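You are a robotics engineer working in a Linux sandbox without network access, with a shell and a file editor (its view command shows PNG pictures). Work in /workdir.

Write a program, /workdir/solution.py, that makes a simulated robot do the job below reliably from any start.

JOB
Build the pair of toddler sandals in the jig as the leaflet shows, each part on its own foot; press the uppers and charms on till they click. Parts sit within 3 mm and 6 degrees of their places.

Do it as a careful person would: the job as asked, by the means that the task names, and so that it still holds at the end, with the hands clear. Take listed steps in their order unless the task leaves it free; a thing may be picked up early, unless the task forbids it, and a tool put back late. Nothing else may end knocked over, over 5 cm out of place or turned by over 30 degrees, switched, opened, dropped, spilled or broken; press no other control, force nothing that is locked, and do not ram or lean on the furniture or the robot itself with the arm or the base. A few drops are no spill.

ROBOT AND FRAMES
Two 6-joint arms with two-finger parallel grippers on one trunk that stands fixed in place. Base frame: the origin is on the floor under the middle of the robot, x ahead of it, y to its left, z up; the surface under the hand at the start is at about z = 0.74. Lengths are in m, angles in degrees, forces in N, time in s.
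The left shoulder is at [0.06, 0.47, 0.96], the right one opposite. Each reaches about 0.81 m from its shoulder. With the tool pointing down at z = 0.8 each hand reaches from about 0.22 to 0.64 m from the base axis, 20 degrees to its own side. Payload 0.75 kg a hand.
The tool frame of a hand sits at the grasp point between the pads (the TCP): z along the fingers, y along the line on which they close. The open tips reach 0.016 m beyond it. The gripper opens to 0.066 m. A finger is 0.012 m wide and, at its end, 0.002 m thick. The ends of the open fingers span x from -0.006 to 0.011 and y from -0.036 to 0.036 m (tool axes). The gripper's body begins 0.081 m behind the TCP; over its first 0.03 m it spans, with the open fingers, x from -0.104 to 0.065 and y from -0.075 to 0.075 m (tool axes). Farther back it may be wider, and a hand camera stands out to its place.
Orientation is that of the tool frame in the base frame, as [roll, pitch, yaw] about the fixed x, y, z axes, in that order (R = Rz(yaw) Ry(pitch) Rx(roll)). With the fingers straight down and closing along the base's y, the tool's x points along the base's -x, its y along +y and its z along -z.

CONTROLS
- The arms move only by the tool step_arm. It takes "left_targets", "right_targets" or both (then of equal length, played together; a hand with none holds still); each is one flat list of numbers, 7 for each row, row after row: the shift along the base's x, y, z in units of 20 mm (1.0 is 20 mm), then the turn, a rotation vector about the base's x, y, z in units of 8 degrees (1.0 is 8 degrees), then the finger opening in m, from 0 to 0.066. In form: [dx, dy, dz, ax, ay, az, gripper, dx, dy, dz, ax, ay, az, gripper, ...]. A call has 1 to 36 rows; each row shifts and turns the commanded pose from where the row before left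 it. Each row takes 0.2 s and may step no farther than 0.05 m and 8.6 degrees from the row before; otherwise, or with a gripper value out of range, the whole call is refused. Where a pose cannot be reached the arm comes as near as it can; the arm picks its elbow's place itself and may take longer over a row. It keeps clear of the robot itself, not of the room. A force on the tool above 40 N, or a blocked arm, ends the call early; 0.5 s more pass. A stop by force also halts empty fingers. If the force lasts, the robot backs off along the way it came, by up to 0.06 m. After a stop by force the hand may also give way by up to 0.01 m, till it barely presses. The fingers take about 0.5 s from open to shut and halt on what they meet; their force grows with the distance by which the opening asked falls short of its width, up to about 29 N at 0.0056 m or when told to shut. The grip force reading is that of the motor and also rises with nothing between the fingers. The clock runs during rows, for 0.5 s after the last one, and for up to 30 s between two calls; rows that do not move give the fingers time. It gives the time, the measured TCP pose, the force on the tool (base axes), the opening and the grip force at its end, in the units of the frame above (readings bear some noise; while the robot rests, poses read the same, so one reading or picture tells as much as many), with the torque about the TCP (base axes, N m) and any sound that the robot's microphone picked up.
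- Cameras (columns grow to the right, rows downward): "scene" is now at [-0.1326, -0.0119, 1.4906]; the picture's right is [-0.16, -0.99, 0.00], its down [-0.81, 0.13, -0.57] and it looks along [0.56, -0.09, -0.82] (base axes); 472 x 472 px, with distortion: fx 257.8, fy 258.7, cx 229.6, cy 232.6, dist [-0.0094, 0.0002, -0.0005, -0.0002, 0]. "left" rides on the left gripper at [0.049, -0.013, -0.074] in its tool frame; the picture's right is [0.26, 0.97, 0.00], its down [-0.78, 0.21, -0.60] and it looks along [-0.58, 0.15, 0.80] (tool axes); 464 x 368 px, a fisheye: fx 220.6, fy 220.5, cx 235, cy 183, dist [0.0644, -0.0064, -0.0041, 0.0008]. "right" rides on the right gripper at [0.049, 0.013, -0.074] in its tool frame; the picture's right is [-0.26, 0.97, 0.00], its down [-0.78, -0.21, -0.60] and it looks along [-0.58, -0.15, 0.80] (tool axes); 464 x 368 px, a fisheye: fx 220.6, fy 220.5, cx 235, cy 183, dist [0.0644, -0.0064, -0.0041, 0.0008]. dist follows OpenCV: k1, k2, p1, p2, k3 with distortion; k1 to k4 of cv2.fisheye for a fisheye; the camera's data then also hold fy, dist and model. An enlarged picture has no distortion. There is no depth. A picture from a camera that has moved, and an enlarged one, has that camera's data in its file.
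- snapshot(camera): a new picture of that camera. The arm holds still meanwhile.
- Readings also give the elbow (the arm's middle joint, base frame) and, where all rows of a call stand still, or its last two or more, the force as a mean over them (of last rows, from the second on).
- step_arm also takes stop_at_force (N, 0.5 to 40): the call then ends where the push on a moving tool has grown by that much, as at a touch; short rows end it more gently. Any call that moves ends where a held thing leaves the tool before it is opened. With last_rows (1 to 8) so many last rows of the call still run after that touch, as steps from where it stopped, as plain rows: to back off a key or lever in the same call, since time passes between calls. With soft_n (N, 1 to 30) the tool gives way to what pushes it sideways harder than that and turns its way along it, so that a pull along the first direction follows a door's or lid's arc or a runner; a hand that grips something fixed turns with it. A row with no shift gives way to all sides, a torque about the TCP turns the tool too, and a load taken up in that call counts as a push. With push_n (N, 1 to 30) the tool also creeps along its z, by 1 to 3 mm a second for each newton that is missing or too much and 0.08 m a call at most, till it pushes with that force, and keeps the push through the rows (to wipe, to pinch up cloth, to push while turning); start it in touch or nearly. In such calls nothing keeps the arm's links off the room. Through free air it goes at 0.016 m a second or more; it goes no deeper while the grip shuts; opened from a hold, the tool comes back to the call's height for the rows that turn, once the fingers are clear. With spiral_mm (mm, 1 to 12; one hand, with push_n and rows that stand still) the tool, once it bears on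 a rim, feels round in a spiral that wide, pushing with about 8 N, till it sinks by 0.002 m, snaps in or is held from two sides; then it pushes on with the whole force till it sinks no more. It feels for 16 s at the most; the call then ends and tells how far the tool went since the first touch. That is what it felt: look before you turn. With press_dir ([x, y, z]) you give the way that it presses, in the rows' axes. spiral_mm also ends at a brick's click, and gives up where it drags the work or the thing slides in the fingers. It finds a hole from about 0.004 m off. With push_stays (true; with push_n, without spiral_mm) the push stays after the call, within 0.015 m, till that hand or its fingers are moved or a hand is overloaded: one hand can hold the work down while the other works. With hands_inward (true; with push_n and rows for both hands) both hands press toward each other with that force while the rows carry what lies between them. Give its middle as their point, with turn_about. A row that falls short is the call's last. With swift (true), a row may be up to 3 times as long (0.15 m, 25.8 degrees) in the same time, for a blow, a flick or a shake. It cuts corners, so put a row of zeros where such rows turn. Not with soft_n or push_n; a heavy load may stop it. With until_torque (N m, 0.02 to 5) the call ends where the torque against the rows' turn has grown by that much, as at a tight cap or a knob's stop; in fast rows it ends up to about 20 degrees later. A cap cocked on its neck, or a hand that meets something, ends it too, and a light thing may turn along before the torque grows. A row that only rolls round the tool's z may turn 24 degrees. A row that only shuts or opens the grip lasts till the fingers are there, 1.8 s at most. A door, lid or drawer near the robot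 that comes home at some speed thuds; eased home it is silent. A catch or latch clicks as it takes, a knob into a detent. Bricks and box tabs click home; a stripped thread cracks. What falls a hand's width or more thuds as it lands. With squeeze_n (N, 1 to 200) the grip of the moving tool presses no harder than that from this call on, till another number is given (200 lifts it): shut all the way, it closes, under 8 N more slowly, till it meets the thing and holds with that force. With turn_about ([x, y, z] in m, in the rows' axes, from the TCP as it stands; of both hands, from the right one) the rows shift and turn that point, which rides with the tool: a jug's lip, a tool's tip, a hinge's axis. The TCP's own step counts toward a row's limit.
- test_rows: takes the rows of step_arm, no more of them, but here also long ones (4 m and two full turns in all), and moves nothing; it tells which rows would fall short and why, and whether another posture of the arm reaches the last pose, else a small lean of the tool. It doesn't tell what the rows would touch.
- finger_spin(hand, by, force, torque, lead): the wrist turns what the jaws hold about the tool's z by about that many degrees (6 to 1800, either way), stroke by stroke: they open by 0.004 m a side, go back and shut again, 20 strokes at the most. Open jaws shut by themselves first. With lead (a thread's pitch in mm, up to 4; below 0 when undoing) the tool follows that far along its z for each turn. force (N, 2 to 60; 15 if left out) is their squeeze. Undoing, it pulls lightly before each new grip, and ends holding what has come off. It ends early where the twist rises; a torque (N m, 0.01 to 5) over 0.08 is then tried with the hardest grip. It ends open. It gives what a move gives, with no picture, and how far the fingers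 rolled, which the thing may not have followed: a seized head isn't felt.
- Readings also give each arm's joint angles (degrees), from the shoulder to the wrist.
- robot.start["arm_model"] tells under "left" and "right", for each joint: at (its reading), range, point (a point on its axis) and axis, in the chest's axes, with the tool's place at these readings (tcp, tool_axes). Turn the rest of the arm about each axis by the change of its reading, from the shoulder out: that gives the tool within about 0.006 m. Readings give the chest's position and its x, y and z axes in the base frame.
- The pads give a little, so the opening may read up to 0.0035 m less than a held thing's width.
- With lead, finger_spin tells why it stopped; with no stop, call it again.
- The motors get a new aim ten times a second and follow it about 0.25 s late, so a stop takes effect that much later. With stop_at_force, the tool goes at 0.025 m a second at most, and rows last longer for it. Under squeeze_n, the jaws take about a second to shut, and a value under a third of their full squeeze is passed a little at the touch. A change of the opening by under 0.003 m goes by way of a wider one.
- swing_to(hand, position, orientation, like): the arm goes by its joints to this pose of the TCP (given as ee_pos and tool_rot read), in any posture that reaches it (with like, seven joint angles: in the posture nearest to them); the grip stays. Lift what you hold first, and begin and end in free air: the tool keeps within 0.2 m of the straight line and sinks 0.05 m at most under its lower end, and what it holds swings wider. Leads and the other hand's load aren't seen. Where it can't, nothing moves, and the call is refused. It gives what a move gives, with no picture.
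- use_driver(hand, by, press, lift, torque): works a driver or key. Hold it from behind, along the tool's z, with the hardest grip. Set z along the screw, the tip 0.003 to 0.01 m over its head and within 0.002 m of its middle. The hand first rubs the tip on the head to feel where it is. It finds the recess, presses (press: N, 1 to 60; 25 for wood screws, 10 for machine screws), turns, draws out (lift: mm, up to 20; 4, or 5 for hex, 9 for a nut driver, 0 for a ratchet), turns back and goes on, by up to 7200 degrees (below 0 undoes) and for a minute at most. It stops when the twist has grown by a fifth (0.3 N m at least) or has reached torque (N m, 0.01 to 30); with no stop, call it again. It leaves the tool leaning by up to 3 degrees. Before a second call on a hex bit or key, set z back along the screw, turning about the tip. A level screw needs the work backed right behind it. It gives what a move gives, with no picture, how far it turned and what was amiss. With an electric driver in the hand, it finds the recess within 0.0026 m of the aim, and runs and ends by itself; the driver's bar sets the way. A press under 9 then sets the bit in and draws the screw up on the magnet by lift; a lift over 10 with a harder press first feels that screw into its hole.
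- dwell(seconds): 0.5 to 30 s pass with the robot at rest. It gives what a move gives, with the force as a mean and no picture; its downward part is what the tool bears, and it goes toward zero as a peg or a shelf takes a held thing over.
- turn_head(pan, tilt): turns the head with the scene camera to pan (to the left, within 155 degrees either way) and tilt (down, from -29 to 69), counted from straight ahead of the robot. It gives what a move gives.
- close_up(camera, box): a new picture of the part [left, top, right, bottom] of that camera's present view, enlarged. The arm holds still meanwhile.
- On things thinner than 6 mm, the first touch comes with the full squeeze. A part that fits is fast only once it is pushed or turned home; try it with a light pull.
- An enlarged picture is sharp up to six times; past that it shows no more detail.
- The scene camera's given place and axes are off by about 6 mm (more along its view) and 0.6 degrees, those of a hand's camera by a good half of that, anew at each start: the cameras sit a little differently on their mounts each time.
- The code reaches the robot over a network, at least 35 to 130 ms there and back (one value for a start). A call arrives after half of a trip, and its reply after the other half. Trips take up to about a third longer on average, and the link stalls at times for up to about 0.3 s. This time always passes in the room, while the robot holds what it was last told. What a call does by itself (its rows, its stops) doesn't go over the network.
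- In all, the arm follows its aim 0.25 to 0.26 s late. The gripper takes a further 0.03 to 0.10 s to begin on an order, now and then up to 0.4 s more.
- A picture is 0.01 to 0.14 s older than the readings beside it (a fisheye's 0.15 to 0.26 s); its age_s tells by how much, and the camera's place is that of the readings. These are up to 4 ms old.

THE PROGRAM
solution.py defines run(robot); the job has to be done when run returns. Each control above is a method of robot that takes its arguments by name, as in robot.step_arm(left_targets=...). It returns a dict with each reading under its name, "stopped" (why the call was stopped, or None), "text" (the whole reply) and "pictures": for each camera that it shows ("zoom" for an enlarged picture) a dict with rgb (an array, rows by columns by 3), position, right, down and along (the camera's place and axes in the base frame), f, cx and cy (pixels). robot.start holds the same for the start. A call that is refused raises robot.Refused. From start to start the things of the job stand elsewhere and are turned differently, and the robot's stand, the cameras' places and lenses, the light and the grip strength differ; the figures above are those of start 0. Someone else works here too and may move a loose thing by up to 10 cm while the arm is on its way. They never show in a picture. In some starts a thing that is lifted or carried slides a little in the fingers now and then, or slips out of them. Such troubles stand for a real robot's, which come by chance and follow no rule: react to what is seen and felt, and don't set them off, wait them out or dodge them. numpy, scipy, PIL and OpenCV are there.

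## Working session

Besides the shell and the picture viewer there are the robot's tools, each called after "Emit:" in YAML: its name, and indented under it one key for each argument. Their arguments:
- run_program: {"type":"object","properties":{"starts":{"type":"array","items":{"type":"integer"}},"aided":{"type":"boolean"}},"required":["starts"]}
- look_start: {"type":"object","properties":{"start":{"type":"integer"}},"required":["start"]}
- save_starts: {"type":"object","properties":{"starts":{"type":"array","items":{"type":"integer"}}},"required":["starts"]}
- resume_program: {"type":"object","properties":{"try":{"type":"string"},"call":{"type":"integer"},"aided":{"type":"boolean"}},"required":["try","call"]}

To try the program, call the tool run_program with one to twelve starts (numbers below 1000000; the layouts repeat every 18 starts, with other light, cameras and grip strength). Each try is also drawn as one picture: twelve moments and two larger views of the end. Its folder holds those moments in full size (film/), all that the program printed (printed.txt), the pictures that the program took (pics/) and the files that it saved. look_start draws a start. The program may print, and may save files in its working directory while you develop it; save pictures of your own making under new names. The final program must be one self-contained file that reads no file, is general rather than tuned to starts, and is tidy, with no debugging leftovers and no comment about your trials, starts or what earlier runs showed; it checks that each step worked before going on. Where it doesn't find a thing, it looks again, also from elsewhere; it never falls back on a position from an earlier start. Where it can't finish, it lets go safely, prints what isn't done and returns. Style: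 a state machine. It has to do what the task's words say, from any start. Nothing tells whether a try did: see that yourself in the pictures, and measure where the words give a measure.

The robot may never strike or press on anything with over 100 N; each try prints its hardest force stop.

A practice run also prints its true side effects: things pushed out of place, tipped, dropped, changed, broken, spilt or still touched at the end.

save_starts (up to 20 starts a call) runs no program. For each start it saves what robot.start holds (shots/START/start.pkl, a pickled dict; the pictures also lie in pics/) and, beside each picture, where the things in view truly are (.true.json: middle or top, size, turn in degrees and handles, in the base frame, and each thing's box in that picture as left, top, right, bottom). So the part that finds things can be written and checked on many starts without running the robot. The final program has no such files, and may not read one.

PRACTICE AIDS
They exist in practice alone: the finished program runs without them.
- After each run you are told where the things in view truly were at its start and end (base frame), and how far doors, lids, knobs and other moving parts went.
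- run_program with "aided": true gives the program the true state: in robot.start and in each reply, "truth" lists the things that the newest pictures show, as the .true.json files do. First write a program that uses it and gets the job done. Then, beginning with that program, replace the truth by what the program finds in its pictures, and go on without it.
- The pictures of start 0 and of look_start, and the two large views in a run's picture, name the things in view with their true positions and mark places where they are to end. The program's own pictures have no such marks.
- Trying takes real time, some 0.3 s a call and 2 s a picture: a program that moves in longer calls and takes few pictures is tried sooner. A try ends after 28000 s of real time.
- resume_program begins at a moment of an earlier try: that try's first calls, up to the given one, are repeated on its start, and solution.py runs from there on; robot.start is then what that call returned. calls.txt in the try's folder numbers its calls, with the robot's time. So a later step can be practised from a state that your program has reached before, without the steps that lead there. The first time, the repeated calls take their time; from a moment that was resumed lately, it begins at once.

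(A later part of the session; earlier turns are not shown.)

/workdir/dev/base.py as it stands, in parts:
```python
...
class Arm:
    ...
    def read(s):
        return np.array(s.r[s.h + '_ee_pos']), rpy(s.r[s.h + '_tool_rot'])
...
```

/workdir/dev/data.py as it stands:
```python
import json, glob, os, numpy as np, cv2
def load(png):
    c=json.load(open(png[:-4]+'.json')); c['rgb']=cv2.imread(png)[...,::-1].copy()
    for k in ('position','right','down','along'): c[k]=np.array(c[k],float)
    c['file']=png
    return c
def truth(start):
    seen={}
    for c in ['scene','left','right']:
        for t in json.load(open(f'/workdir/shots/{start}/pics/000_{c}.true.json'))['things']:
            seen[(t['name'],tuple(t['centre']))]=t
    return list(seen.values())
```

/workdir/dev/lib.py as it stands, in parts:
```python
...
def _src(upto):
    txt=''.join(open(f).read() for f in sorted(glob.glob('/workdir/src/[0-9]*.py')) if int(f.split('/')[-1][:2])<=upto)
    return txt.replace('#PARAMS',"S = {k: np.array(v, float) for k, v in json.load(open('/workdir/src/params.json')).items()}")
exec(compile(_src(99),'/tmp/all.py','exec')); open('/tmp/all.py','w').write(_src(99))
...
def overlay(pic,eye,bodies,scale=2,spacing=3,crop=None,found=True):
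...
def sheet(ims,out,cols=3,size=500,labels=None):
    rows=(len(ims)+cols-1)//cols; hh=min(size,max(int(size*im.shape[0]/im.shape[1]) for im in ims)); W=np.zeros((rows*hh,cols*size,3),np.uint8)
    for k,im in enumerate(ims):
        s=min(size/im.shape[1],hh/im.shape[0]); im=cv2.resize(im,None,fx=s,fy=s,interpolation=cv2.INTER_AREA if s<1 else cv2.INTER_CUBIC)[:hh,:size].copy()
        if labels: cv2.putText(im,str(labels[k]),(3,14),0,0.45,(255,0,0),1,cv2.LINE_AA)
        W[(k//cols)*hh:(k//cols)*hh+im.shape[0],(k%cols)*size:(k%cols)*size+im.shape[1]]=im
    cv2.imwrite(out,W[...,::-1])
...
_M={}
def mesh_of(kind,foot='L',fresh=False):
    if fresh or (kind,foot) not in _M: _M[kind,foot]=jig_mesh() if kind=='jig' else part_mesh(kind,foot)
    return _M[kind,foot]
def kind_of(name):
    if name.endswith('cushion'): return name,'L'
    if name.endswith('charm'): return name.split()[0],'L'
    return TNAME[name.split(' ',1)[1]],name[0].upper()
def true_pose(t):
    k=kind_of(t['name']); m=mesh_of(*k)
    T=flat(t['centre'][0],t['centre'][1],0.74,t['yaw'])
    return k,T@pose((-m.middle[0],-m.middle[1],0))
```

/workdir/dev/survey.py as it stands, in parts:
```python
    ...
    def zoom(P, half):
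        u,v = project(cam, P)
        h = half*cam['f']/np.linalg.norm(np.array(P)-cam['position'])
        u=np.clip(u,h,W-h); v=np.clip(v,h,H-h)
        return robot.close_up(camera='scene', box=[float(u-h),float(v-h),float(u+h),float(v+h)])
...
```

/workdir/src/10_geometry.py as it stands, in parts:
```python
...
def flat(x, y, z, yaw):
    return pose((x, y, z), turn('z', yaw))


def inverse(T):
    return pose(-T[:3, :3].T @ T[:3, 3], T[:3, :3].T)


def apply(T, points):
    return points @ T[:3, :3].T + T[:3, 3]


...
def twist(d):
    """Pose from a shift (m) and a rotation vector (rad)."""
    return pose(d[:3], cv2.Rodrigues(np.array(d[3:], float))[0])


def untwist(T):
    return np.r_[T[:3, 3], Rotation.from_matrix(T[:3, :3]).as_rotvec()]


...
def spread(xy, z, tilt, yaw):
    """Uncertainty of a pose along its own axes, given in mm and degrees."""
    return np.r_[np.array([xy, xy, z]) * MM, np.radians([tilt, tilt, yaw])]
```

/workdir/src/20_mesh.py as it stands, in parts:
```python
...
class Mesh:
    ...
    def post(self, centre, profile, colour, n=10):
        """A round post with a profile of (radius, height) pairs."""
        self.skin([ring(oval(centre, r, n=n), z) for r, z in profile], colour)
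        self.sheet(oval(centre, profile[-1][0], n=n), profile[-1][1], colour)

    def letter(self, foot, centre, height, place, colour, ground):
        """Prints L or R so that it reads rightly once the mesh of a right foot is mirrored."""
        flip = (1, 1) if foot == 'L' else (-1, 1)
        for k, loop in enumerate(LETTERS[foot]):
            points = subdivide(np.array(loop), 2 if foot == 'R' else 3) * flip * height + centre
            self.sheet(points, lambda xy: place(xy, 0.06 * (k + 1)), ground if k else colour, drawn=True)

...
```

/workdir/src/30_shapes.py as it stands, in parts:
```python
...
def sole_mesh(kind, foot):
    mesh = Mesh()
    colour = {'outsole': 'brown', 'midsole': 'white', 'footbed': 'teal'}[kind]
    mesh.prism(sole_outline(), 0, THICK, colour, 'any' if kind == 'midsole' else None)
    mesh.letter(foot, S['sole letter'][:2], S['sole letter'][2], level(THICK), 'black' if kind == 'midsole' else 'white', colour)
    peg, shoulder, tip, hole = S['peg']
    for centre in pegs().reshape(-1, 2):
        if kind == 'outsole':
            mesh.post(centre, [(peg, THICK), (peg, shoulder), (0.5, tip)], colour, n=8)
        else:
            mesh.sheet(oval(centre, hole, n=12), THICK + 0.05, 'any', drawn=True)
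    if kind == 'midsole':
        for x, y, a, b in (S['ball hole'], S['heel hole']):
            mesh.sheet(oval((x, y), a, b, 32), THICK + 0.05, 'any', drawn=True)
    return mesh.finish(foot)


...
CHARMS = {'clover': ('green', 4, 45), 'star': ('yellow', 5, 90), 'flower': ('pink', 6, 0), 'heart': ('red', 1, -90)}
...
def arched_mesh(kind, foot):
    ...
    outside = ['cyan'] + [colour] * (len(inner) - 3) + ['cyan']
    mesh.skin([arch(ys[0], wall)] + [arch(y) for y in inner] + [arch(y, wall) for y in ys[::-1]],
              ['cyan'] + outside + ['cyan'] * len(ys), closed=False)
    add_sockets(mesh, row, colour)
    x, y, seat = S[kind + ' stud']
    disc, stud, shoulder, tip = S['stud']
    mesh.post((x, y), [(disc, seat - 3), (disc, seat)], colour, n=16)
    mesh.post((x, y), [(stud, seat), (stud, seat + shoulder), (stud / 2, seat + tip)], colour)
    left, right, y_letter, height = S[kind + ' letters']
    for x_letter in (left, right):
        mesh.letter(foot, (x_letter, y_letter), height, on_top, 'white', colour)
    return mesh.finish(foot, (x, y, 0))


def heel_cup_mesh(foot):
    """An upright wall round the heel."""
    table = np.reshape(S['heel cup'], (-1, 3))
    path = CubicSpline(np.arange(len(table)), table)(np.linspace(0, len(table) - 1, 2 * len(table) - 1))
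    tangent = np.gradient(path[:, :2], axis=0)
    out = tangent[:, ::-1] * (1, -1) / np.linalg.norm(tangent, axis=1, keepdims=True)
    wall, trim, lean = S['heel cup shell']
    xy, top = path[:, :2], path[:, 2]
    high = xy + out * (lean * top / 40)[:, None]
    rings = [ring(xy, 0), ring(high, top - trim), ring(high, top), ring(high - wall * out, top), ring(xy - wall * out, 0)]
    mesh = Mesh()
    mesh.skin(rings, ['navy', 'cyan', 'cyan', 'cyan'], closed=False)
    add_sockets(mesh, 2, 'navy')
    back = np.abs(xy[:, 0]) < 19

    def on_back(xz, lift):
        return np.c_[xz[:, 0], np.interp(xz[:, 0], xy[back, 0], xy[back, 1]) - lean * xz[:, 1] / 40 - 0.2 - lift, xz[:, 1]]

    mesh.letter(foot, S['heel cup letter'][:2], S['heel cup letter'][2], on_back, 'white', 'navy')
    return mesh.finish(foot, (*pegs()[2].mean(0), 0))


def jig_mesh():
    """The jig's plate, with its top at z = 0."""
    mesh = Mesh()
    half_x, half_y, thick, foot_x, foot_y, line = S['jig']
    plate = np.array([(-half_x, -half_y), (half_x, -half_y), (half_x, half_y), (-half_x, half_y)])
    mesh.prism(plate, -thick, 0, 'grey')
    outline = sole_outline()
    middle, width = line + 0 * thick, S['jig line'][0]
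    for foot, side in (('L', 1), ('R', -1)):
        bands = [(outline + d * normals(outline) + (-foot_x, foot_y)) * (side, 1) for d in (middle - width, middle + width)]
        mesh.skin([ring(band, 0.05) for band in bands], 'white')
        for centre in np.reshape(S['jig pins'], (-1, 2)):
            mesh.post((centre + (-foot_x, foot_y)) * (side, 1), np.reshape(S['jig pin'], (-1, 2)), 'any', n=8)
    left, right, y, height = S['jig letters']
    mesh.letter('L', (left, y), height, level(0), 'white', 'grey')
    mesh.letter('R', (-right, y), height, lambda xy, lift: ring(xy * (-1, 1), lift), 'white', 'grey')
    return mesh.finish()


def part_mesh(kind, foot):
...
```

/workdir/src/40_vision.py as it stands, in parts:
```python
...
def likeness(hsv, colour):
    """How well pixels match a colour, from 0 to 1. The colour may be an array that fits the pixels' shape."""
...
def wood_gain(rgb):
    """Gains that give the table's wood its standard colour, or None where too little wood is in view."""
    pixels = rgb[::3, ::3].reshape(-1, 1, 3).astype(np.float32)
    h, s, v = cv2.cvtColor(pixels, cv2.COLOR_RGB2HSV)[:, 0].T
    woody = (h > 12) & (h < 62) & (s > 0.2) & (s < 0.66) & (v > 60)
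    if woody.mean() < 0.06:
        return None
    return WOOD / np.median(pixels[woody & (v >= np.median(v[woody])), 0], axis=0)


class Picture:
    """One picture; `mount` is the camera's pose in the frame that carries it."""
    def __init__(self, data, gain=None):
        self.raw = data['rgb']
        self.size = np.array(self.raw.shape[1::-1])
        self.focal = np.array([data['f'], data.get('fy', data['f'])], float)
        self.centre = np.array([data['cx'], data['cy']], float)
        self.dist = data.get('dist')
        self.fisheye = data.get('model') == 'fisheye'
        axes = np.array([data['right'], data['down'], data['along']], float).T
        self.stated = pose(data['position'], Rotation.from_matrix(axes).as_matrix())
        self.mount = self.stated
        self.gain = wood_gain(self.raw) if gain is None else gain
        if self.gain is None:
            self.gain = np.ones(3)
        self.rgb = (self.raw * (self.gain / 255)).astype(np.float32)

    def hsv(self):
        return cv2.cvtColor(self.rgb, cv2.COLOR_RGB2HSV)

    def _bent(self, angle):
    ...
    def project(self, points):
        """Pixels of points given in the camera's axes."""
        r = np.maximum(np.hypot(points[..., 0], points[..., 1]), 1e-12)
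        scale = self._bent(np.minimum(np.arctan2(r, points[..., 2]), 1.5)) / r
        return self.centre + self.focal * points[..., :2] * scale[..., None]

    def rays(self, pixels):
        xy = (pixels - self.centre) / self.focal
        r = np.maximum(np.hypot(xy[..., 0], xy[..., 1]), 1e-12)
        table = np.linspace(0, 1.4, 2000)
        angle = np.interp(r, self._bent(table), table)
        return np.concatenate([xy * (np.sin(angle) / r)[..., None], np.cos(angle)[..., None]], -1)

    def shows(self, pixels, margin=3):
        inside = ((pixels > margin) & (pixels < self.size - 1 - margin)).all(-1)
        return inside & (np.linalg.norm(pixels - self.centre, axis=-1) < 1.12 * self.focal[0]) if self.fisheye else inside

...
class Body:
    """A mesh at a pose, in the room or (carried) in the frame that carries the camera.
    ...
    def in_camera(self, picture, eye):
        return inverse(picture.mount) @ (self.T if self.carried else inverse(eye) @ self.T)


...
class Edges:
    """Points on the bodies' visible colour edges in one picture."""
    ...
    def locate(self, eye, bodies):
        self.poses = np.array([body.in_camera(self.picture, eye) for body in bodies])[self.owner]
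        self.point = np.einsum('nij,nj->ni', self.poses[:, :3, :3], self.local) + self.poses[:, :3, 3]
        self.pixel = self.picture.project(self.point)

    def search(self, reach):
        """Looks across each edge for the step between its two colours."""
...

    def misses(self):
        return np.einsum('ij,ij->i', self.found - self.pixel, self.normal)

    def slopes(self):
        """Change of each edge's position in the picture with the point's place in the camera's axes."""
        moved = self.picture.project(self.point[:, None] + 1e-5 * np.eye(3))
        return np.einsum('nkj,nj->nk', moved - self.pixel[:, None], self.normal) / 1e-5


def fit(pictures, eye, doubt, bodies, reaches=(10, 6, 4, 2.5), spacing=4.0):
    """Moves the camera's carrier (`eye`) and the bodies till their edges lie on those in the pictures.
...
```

View /tmp/a.png

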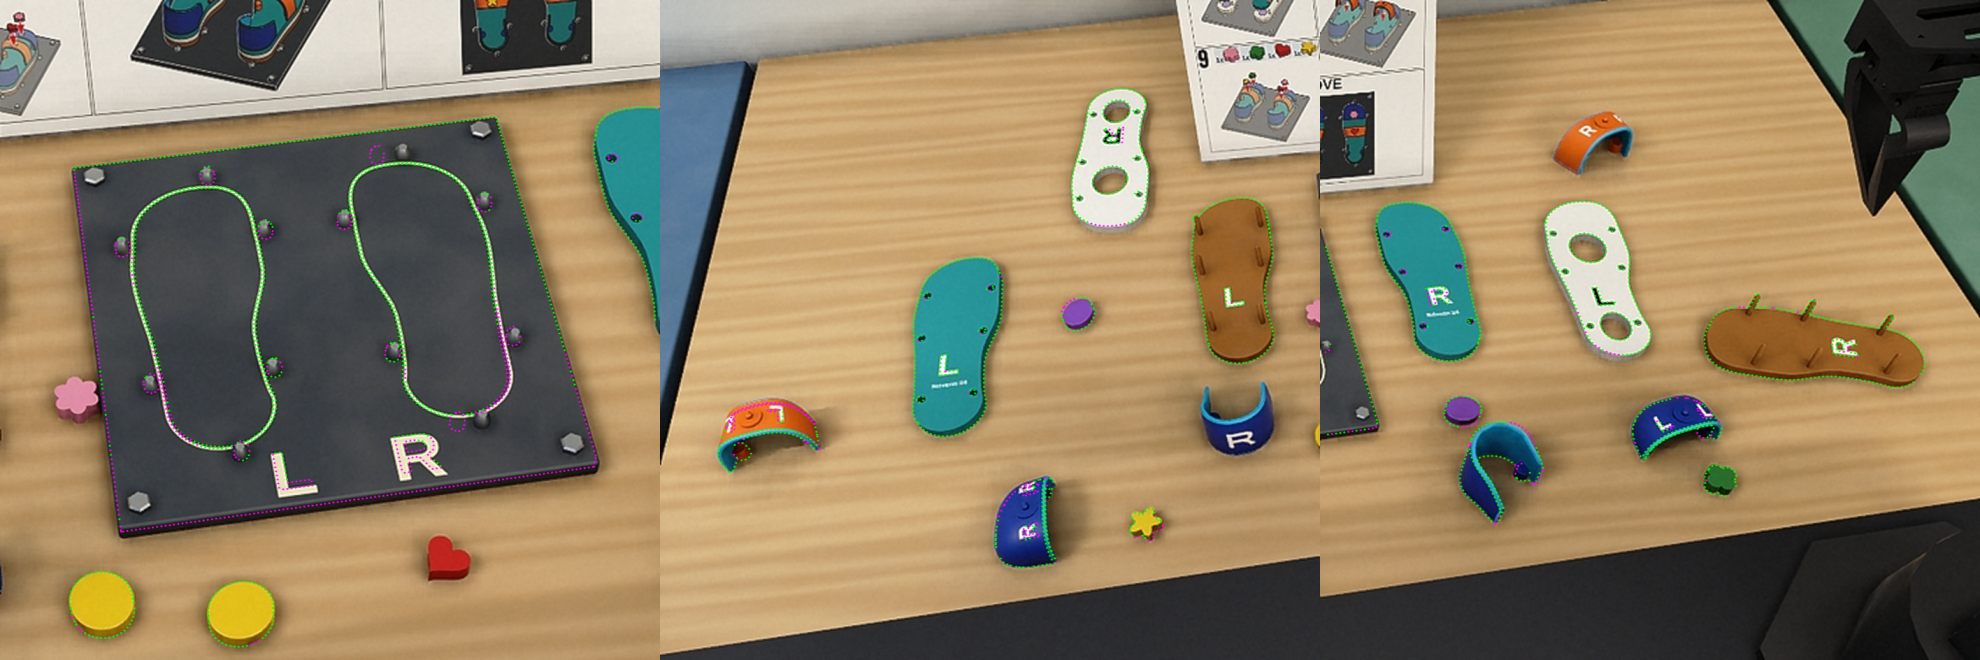

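```bash
cd /workdir; python3 - <<'EOF'
import re
p='src/30_shapes.py'; s=open(p).read()
s=s.replace("""        for centre in np.reshape(S['jig pins'], (-1, 2)):
            mesh.post((centre + (-foot_x, foot_y)) * (side, 1), np.reshape(S['jig pin'], (-1, 2)), 'any', n=8)
""","")
s=s.replace("mesh.letter(foot, S['sole letter'][:2], S['sole letter'][2], level","letter = S['sole letter ' + foot]\n    mesh.letter(foot, letter[:2], letter[2], level")
s=s.replace("S[kind + ' letters']","S[kind + ' letters ' + foot]").replace("S['heel cup letter']","S['heel cup letter ' + foot]")
open(p,'w').write(s)
import json
S=json.load(open('src/params.json'))
for k in ['sole letter','toe cap letters','strap letters','heel cup letter']:
    v=S.pop(k); S[k+' L']=v; S[k+' R']=list(v)
S['jig']=[108.7,108,8,55.5,5.5,0.0]
json.dump(S,open('src/params.json','w'))
p='src/40_vision.py'; s=open(p).read()
s=s.replace("""    def misses(self):""",'''    def slide(self, span, step=2):
        """The shift in the picture that puts most edges on their colours, and the share that it puts there."""
        pad = span + 8
        maps = self.picture.colour_maps(np.unique(self.inside), pad)
        layer = np.searchsorted(np.unique(self.inside), self.inside)[:, None]
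        shifts = np.mgrid[-span:span + 1:step, -span:span + 1:step].reshape(2, -1).T
        score = 0
        for sign in (1, -1):
            x, y = np.round(self.pixel - sign * 2.5 * self.normal + pad).astype(int).T
            score = score + sign * maps[layer, y[:, None] + shifts[:, 1], x[:, None] + shifts[:, 0]].mean(0)
        best = (score * (1 - 0.15 * (shifts ** 2).sum(1) / max(span, 1) ** 2)).argmax()
        return shifts[best], score[best]

    def misses(self):''')
s=s.replace("""    def hsv(self):
        return cv2.cvtColor(self.rgb, cv2.COLOR_RGB2HSV)
""","""        self._maps = {}

    def colour_map(self, colour):
        if colour not in self._maps:
            self._maps[colour] = likeness(cv2.cvtColor(cv2.blur(self.rgb, (2, 2)), cv2.COLOR_RGB2HSV), colour)
        return self._maps[colour]

    def colour_maps(self, colours, pad):
        return np.array([np.pad(cv2.GaussianBlur(self.colour_map(c), (0, 0), 1.0), pad) for c in colours])
""").replace("astype(np.float32)\n\n        self._maps","astype(np.float32)\n        self._maps").replace("cv2.blur(self.rgb, (2, 2))","self.rgb")
s+='''

def aim(picture, eye, bodies, span):
    """Turns the eye so that the bodies in the room fall roughly where the picture shows them."""
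    edges = Edges(picture, eye, bodies, spacing=6.0)
    if len(edges.owner) < 8:
        return eye
    edges.locate(eye, bodies)
    shift, _ = edges.slide(span)
    middle = np.median(edges.pixel, axis=0)
    was, now = picture.rays(np.array([middle, middle + shift]))
    return eye @ picture.mount @ twist(np.r_[0, 0, 0, np.cross(now, was)]) @ inverse(picture.mount)
'''
open(p,'w').write(s)
EOF
cat > dev/bundle.py <<'EOF'
exec(open('/workdir/dev/lib.py').read())
JIGS={}
def jig_guess(start):
    T={t['name']:t['centre'] for t in truth(start)}
    return T
def bodies_for(start,jig=None,loose=1.0):
    B=[]
    for t in truth(start):
        k,T=true_pose(t); b=Body(mesh_of(*k),T,spread(0.35*loose,0.01,0.01,0.35*loose)); b.key=k; b.t=t; B.append(b)
    if jig is not None:
        b=Body(mesh_of('jig'),jig,spread(3,0.01,0.01,1)); b.key=('jig','L'); b.t=None; B.append(b)
    return B
def extra(B,kind,foot,x,y,yaw):
    b=Body(mesh_of(kind,foot),flat(x,y,0.74,yaw),spread(3,0.01,0.01,10)); b.key=(kind,foot); b.t=None; B.append(b); return b
def make_views():
    V=[]
    J0=flat(0.457,-0.110,0.748,-90)
    B=bodies_for(0,J0)
    V.append(dict(pics=[Picture(load(f)) for f in sorted(glob.glob('runs/002_start0/pics/*zoom.png'))[-3:]],eye=np.eye(4),doubt=spread(10,10,1,1),B=B,name='scene0'))
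    for s in range(9):
        V.append(dict(pics=[Picture(load(f)) for f in sorted(glob.glob(f'runs/003_start{s}/pics/*zoom.png'))],eye=np.eye(4),doubt=spread(10,10,1,1),B=bodies_for(s,J0 if s==0 else None),name=f'scene{s}'))
    files=sorted(glob.glob('runs/005_start0/pics/*zoom.png'))[:-1]+sorted(glob.glob('runs/006_start0/pics/*zoom.png'))[:-1]+sorted(glob.glob('runs/004_start0/pics/0[1-9]*right.png'))
    for f in files:
        if '005_start0/pics/030' in f or '005_start0/pics/064' in f: continue
        p=Picture(load(f)); eye=p.stated; p.mount=np.eye(4)
        B=bodies_for(0,J0)
        extra(B,'flower','L',0.4215,0.0095,1.4+0); extra(B,'heart','L',0.3145,-0.147,125.8+90)
        V.append(dict(pics=[p],eye=eye,doubt=spread(10,10,2.5,2.5),B=B,name=f[5:8]+f[-14:-4],hand=True))
    for v in V:
        ps=v['pics']
        v['B']=[b for b in v['B'] if any(p.shows(p.project(apply(b.in_camera(p,v['eye']),b.mesh.middle)),-120 if b.key[0] in('jig','outsole','midsole','footbed') else -40) and apply(b.in_camera(p,v['eye']),b.mesh.middle)[2]>0.03 for p in ps)]
    return V
def refit(v,first=False):
    for b in v['B']:
        b.mesh=mesh_of(*b.key)
        if b.t is not None: b.prior=true_pose(b.t)[1]
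    if first:
        if v.get('hand'):
            v['eye']=aim(v['pics'][0],v['eye'],v['B'],120 if not v['pics'][0].fisheye else 30)
            v['eye'],_=fit(v['pics'],v['eye'],v['doubt'],v['B'],(24,16,10,6,4))
        else: v['eye'],_=fit(v['pics'],v['eye'],v['doubt'],v['B'],(16,10,6,4))
    v['eye'],_=fit(v['pics'],v['eye'],v['doubt'],v['B'],(5,3))
def shape_jac(keys,free):
    J={}
    base={k:mesh_of(*k,fresh=True).vertices for k in keys}
    dep={'outline':['jig','outsole','midsole','footbed'],'pegs':['outsole','midsole','footbed','toe cap','strap','heel cup']}
    for k in keys: J[k]=np.zeros((len(base[k]),3,len(free)),np.float32)
    for n,(name,i) in enumerate(free):
        S[name][i]+=0.01
        for k in keys:
            if name=='outline' and k[0] not in dep[name]: continue
            if name.startswith(('toe cap','strap','heel cup')) and not name.startswith(k[0]): continue
            if name in CHARMS and name!=k[0]: continue
            m=jig_mesh() if k[0]=='jig' else part_mesh(*k)
            J[k][:,:,n]=(m.vertices-base[k])/0.01
        S[name][i]-=0.01
    return J
def step(V,free,reach=4,damp=1.0,prior=None):
    keys=sorted({b.key for v in V for b in v['B']}); J=shape_jac(keys,free); n=len(free)
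    H=np.eye(n)*damp; g=np.zeros(n); tot=[]
    if prior: prior(H,g,free)
    for v in V:
        B=v['B']; eye=v['eye']
        for b in B: b.mesh=mesh_of(*b.key)
        doubts=np.concatenate([v['doubt']]+[b.doubt for b in B]); m=len(doubts)
        off=np.concatenate([np.zeros(6)]+[untwist(inverse(b.prior)@b.T) for b in B])
        A=np.zeros((m+n,m+n)); r=np.zeros(m+n); A[:m,:m]=np.eye(m)*10; r[:m]=-off/doubts*10
        for p in v['pics']:
            e=Edges(p,eye,B,3)
            if not len(e.owner): continue
            e.locate(eye,B); e.search(reach); miss,slope=e.misses(),e.slopes()
            rows=np.zeros((len(miss),len(B)+1,6)); gg=slope@p.mount[:3,:3].T
            rows[:,0]=-np.c_[gg,np.cross(apply(p.mount,e.point),gg)]
            gg=np.einsum('ni,nij->nj',slope,e.poses[:,:3,:3]); rows[np.arange(len(miss)),e.owner+1]=np.c_[gg,np.cross(e.local,gg)]
            sh=np.zeros((len(miss),n))
            for k,b in enumerate(B):
                s=e.owner==k
                if s.any(): sh[s]=np.einsum('ni,nip->np',gg[s],J[b.key][e.ends[s,0]]*(1-e.share[s,:,None])+J[b.key][e.ends[s,1]]*e.share[s,:,None])
            X=np.c_[rows.reshape(len(miss),-1)*doubts,sh]; w=e.weight/(1+(miss/(reach/4))**2)
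            A+=X.T@(X*w[:,None]); r+=X.T@(miss*w); tot.append(np.abs(miss[e.weight>0.15]))
        K=np.linalg.solve(A[:m,:m],np.c_[A[:m,m:],r[:m]])
        H+=A[m:,m:]-A[m:,:m]@K[:,:-1]; g+=r[m:]-A[m:,:m]@K[:,-1]
    d=np.linalg.solve(H,g)
    for (name,i),x in zip(free,d): S[name][i]+=np.clip(x,-1.5,1.5)
    _M.clear(); tot=np.concatenate(tot)
    print('median miss',np.median(tot).round(3),'n',len(tot),'max step',np.abs(d).max().round(2),free[np.abs(d).argmax()],flush=True)
def save(): json.dump({k:np.round(v,3).tolist() for k,v in S.items()},open('/workdir/src/params.json','w'))
EOF
cat > /tmp/t.py <<'EOF'
exec(open('dev/bundle.py').read())
V=make_views()
for v in V: refit(v,True)
pickle.dump(V,open('/tmp/V.pkl','wb'))
H=[v for v in V if v.get('hand')]
sheet([overlay(v['pics'][0],v['eye'],v['B'],1) for v in H],'/tmp/a.png',8,240,[v['name'] for v in H])
EOF
time python3 /tmp/t.py
```

```text
real	0m31.356s
user	0m45.147s
sys	0m3.204s
```

View /tmp/a.png

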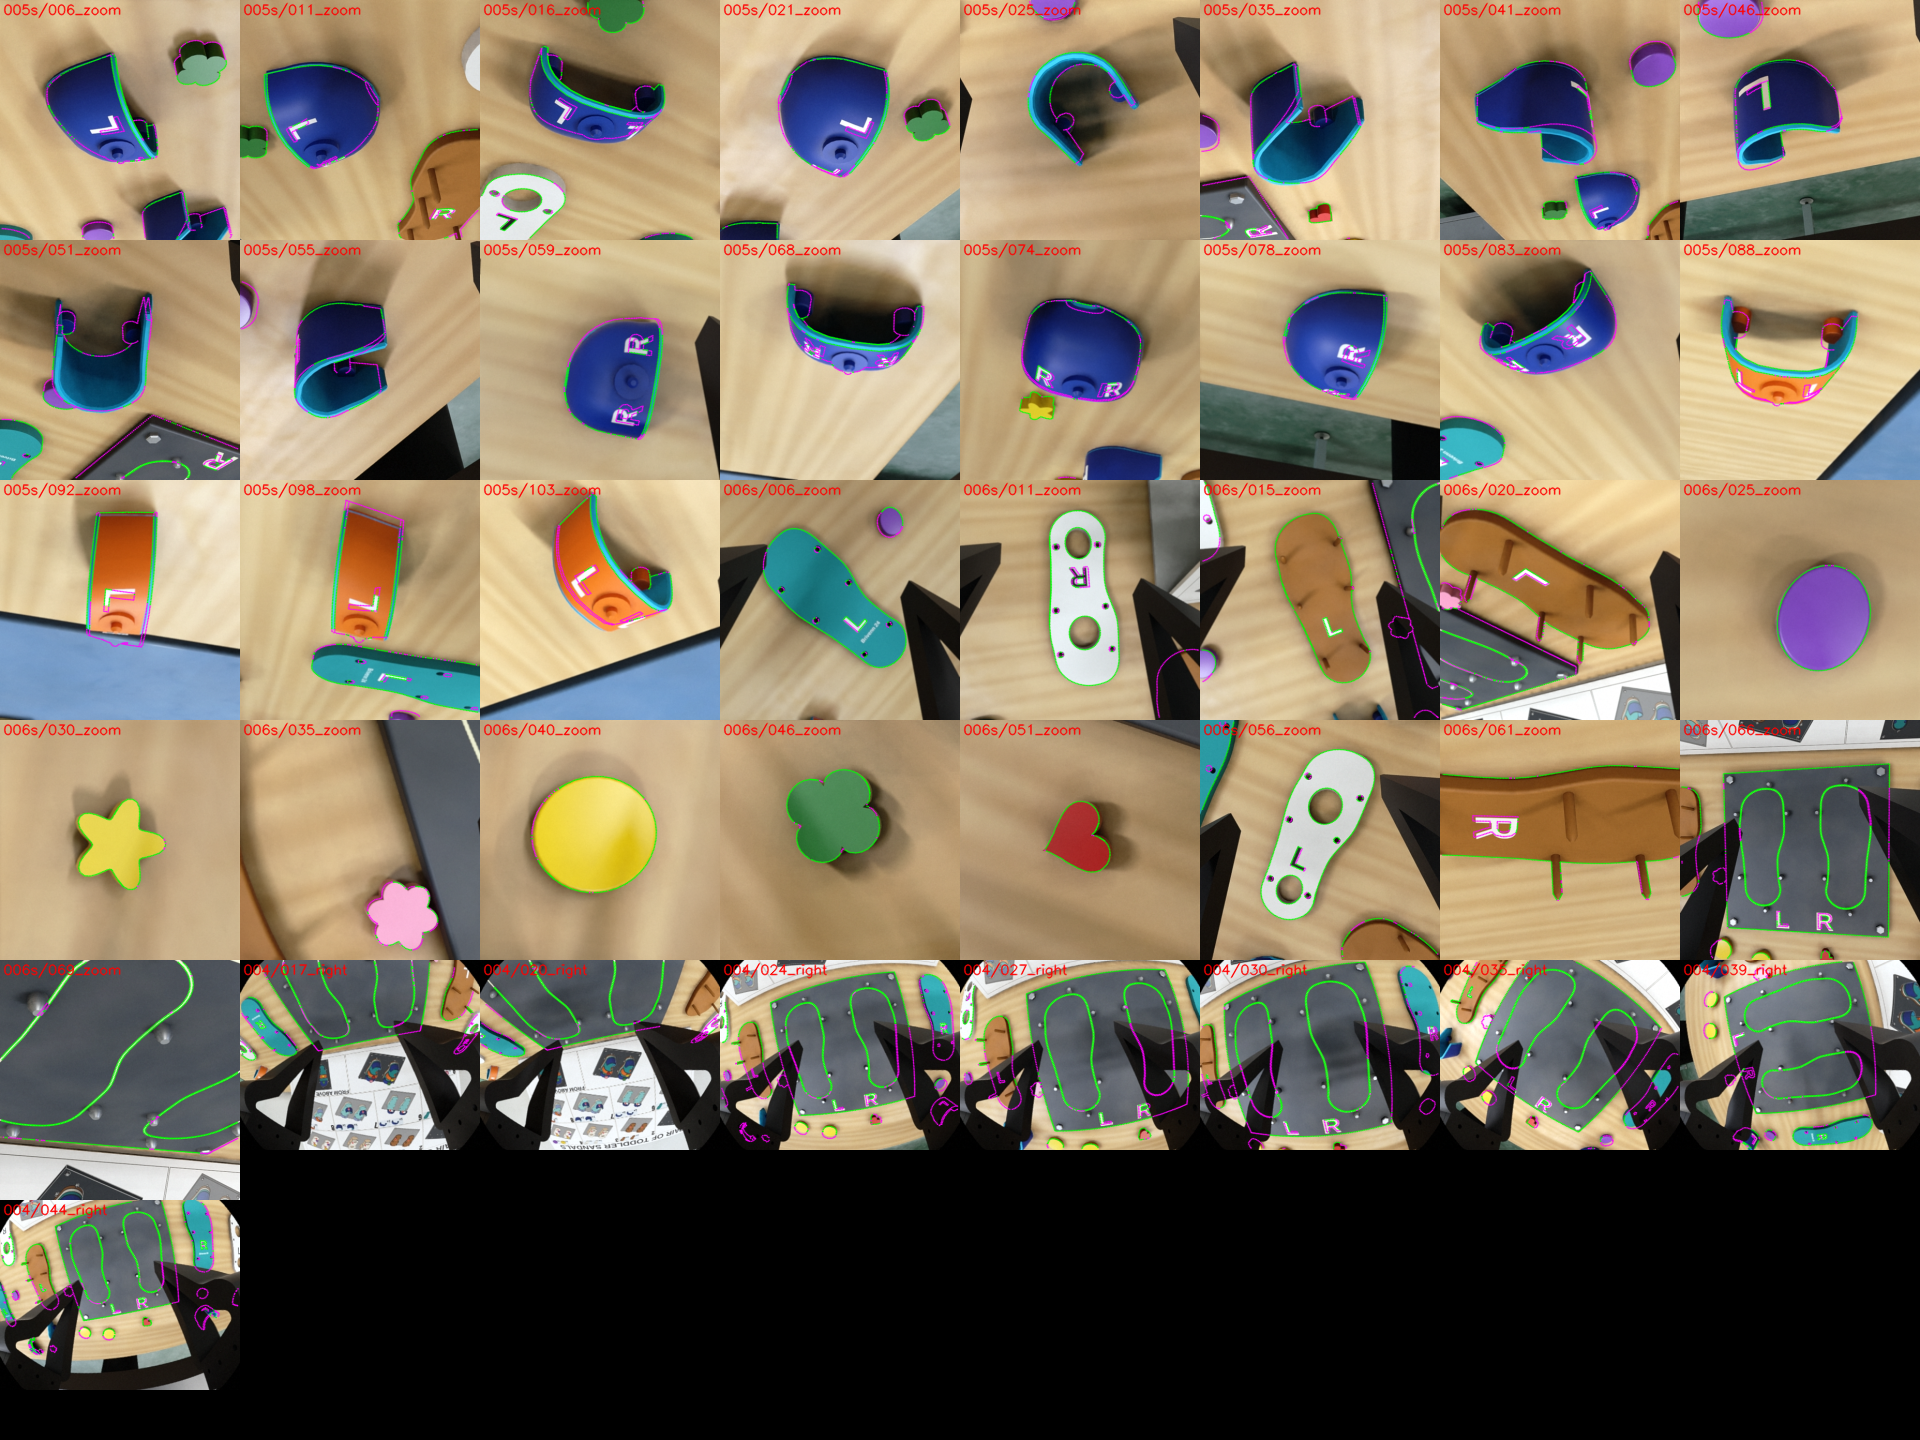

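```bash
cd /workdir; cp src/params.json /tmp/params0.json; cat > /tmp/t.py <<'EOF'
exec(open('dev/bundle.py').read())
V=pickle.load(open('/tmp/V.pkl','rb'))
skip={'jig pins','jig pin'}
free=[(k,i) for k,v in S.items() if k not in skip for i in range(len(v))]
free=[f for f in free if not (f[0] in('toe cap',) and f[1]%4==0 and 0<f[1]<20) and f!=('strap',4) and not(f[0]=='heel cup' and False)]
def prior(H,g,free):
    ix={f:n for n,f in enumerate(free)}
    # keep control points from sliding along their curves
    for name,w,closed in (('outline',2,True),('heel cup',3,False)):
        P=S[name].reshape(-1,w)[:,:2]; t=(np.roll(P,-1,0)-np.roll(P,1,0)) if closed else np.gradient(P,axis=0); t/=np.linalg.norm(t,axis=1,keepdims=True)
        for i in range(len(P)):
            if not closed and i in (0,len(P)-1): continue
            a=[ix[name,w*i],ix[name,w*i+1]]; H[np.ix_(a,a)]+=3000*np.outer(t[i],t[i])
for it,reach in enumerate([12,12,10,8,8,6,5,4,3,3]):
    step(V,free,reach,damp=3,prior=prior)
    for v in V:
        for b in v['B']:
            b.mesh=mesh_of(*b.key)
            if b.t is not None: b.prior=true_pose(b.t)[1]
        v['eye'],_=fit(v['pics'],v['eye'],v['doubt'],v['B'],(reach,))
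save(); pickle.dump(V,open('/tmp/V.pkl','wb'))
for k,v in S.items():
    if k!='outline': print(k,v.round(2).tolist())
for t in truth(0): m=mesh_of(*kind_of(t['name'])); print(t['name'],((m.high-m.low)*1000).round(1),t['size'])
H=[v for v in V if v.get('hand') and v['name'].startswith('005')]
sheet([overlay(v['pics'][0],v['eye'],v['B'],2)[100:800,100:800] for v in H[:1]+H[2:3]+H[4:7]+H[8:9]+H[10:13]+H[15:17]+H[18:]],'/tmp/a.png',4,440)
EOF
time python3 /tmp/t.py
```

```text
median miss 0.459 n 51193 max step 3.41 ('jig letters', 3)
median miss 0.359 n 51298 max step 2.45 ('jig letters', 3)
median miss 0.33 n 51344 max step 1.88 ('heel cup', 2)
median miss 0.304 n 51311 max step 1.03 ('heel cup', 2)
median miss 0.288 n 51351 max step 0.5 ('heart', 20)
median miss 0.281 n 51022 max step 0.4 ('heart', 23)
median miss 0.259 n 50703 max step 0.35 ('heart', 21)
median miss 0.246 n 50249 max step 0.38 ('heart', 21)
median miss 0.232 n 49819 max step 0.45 ('heart', 21)
median miss 0.225 n 49683 max step 0.39 ('heart', 21)
pegs [-22.04, 45.91, 26.58, 45.99, -22.7, 4.9, 22.89, 4.88, -18.06, -51.04, 19.44, -51.27]
peg [2.23, 28.05, 30.82, 2.62]
ball hole [1.29, 27.83, 14.56, 15.57]
heel hole [1.34, -53.04, 11.59, 13.59]
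ball cushion [13.18, 14.08]
heel cushion [10.12, 12.13]
star [11.31, 10.96, 10.04, 8.79, 7.53, 6.56, 6.2]
flower [10.12, 10.07, 9.92, 9.49, 8.95, 8.3, 7.46]
clover [10.98, 10.88, 10.63, 10.23, 9.62, 8.81, 7.11]
heart [13.81, 11.77, 10.8, 10.22, 9.92, 9.78, 9.81, 9.86, 10.11, 10.3, 10.49, 10.54, 10.4, 10.03, 9.59, 8.73, 7.95, 6.95, 5.93, 4.69, 3.51, 2.16, 1.34, 1.01, 0.89]
socket [5.11, 8.88]
stud [7.28, 1.77, 3.51, 3.45]
toe cap [38.28, -29.0, 32.51, 28.65, 50.0, -27.2, 31.85, 28.23, 60.0, -25.14, 31.34, 25.77, 68.0, -18.94, 28.8, 21.56, 74.0, -12.04, 24.79, 14.1, 79.65, 1.58, 12.58, 0.73]
toe cap shell [2.88, 2.72, 1.27]
toe cap stud [2.5, 52.09, 29.09]
strap [-9.39, -26.39, 24.25, 40.4, 6.0, -28.37, 28.69, 39.36, 17.54, -29.8, 31.94, 37.82]
strap shell [2.91, 2.39, 1.35]
strap stud [1.37, 4.32, 39.91]
heel cup [-26.06, -41.93, 25.87, -24.7, -46.02, 28.76, -24.53, -54.05, 32.69, -23.92, -62.24, 36.44, -20.94, -69.9, 37.93, -15.25, -75.96, 39.15, -7.78, -80.21, 40.11, 0.57, -81.01, 40.3, 8.98, -79.84, 40.09, 16.04, -75.75, 39.44, 21.6, -69.48, 38.08, 24.64, -61.75, 36.44, 24.37, -53.72, 32.8, 22.72, -45.9, 28.86, 21.47, -36.03, 22.62, 21.34, -29.32, 16.97]
heel cup shell [3.04, 1.14, -2.21]
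jig [109.74, 109.44, 9.69, 57.74, 6.14, 0.36]
jig line [0.81]
jig pins [12.4, 83.5, -34.6, 44.0, 35.8, 44.0, -30.4, -40.0, 27.4, -40.0, 5.6, -84.0]
jig pin [3.5, 0.0, 3.5, 5.0, 1.2, 9.0]
jig letters [-28.14, 29.47, -93.88, 24.27]
sole letter L [-0.11, -22.65, 18.23]
sole letter R [-1.23, -22.91, 17.44]
toe cap letters L [-14.08, 20.03, 50.19, 11.32]
toe cap letters R [-15.03, 19.27, 50.58, 8.93]
strap letters L [-15.21, 17.85, 4.0, 12.29]
strap letters R [-16.0, 14.0, 6.0, 11.0]
heel cup letter L [-0.56, 18.83, 19.58]
heel cup letter R [-0.0, 20.0, 16.0]
left outsole [ 62.7 159.8  30.8] [0.063, 0.159, 0.03]
left midsole [ 62.7 159.8   8.1] [0.063, 0.159, 0.008]
left footbed [ 62.7 159.8   8.1] [0.063, 0.159, 0.008]
heel cushion [20.2 24.3  8.1] [0.022, 0.026, 0.008]
ball cushion [26.4 28.2  8.1] [0.027, 0.029, 0.008]
right outsole [ 62.7 159.8  30.8] [0.063, 0.159, 0.03]
right midsole [ 62.7 159.8   8.1] [0.063, 0.159, 0.008]
right footbed [ 62.7 159.8   8.1] [0.063, 0.159, 0.008]
heel cushion [20.2 24.3  8.1] [0.022, 0.026, 0.008]
ball cushion [26.4 28.2  8.1] [0.027, 0.029, 0.008]
left toe cap [61.5 41.4 32.6] [0.062, 0.04, 0.034]
clover charm [18.9 18.9  8. ] [0.019, 0.019, 0.008]
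left instep strap [61.7 26.9 43.4] [0.062, 0.024, 0.045]
star charm [21.5 20.8  8. ] [0.022, 0.021, 0.008]
left heel cup [50.9 51.8 40.3] [0.051, 0.052, 0.04]
right toe cap [61.5 41.4 32.6] [0.062, 0.04, 0.034]
real	2m50.397s
user	3m39.272s
sys	0m2.571s
```

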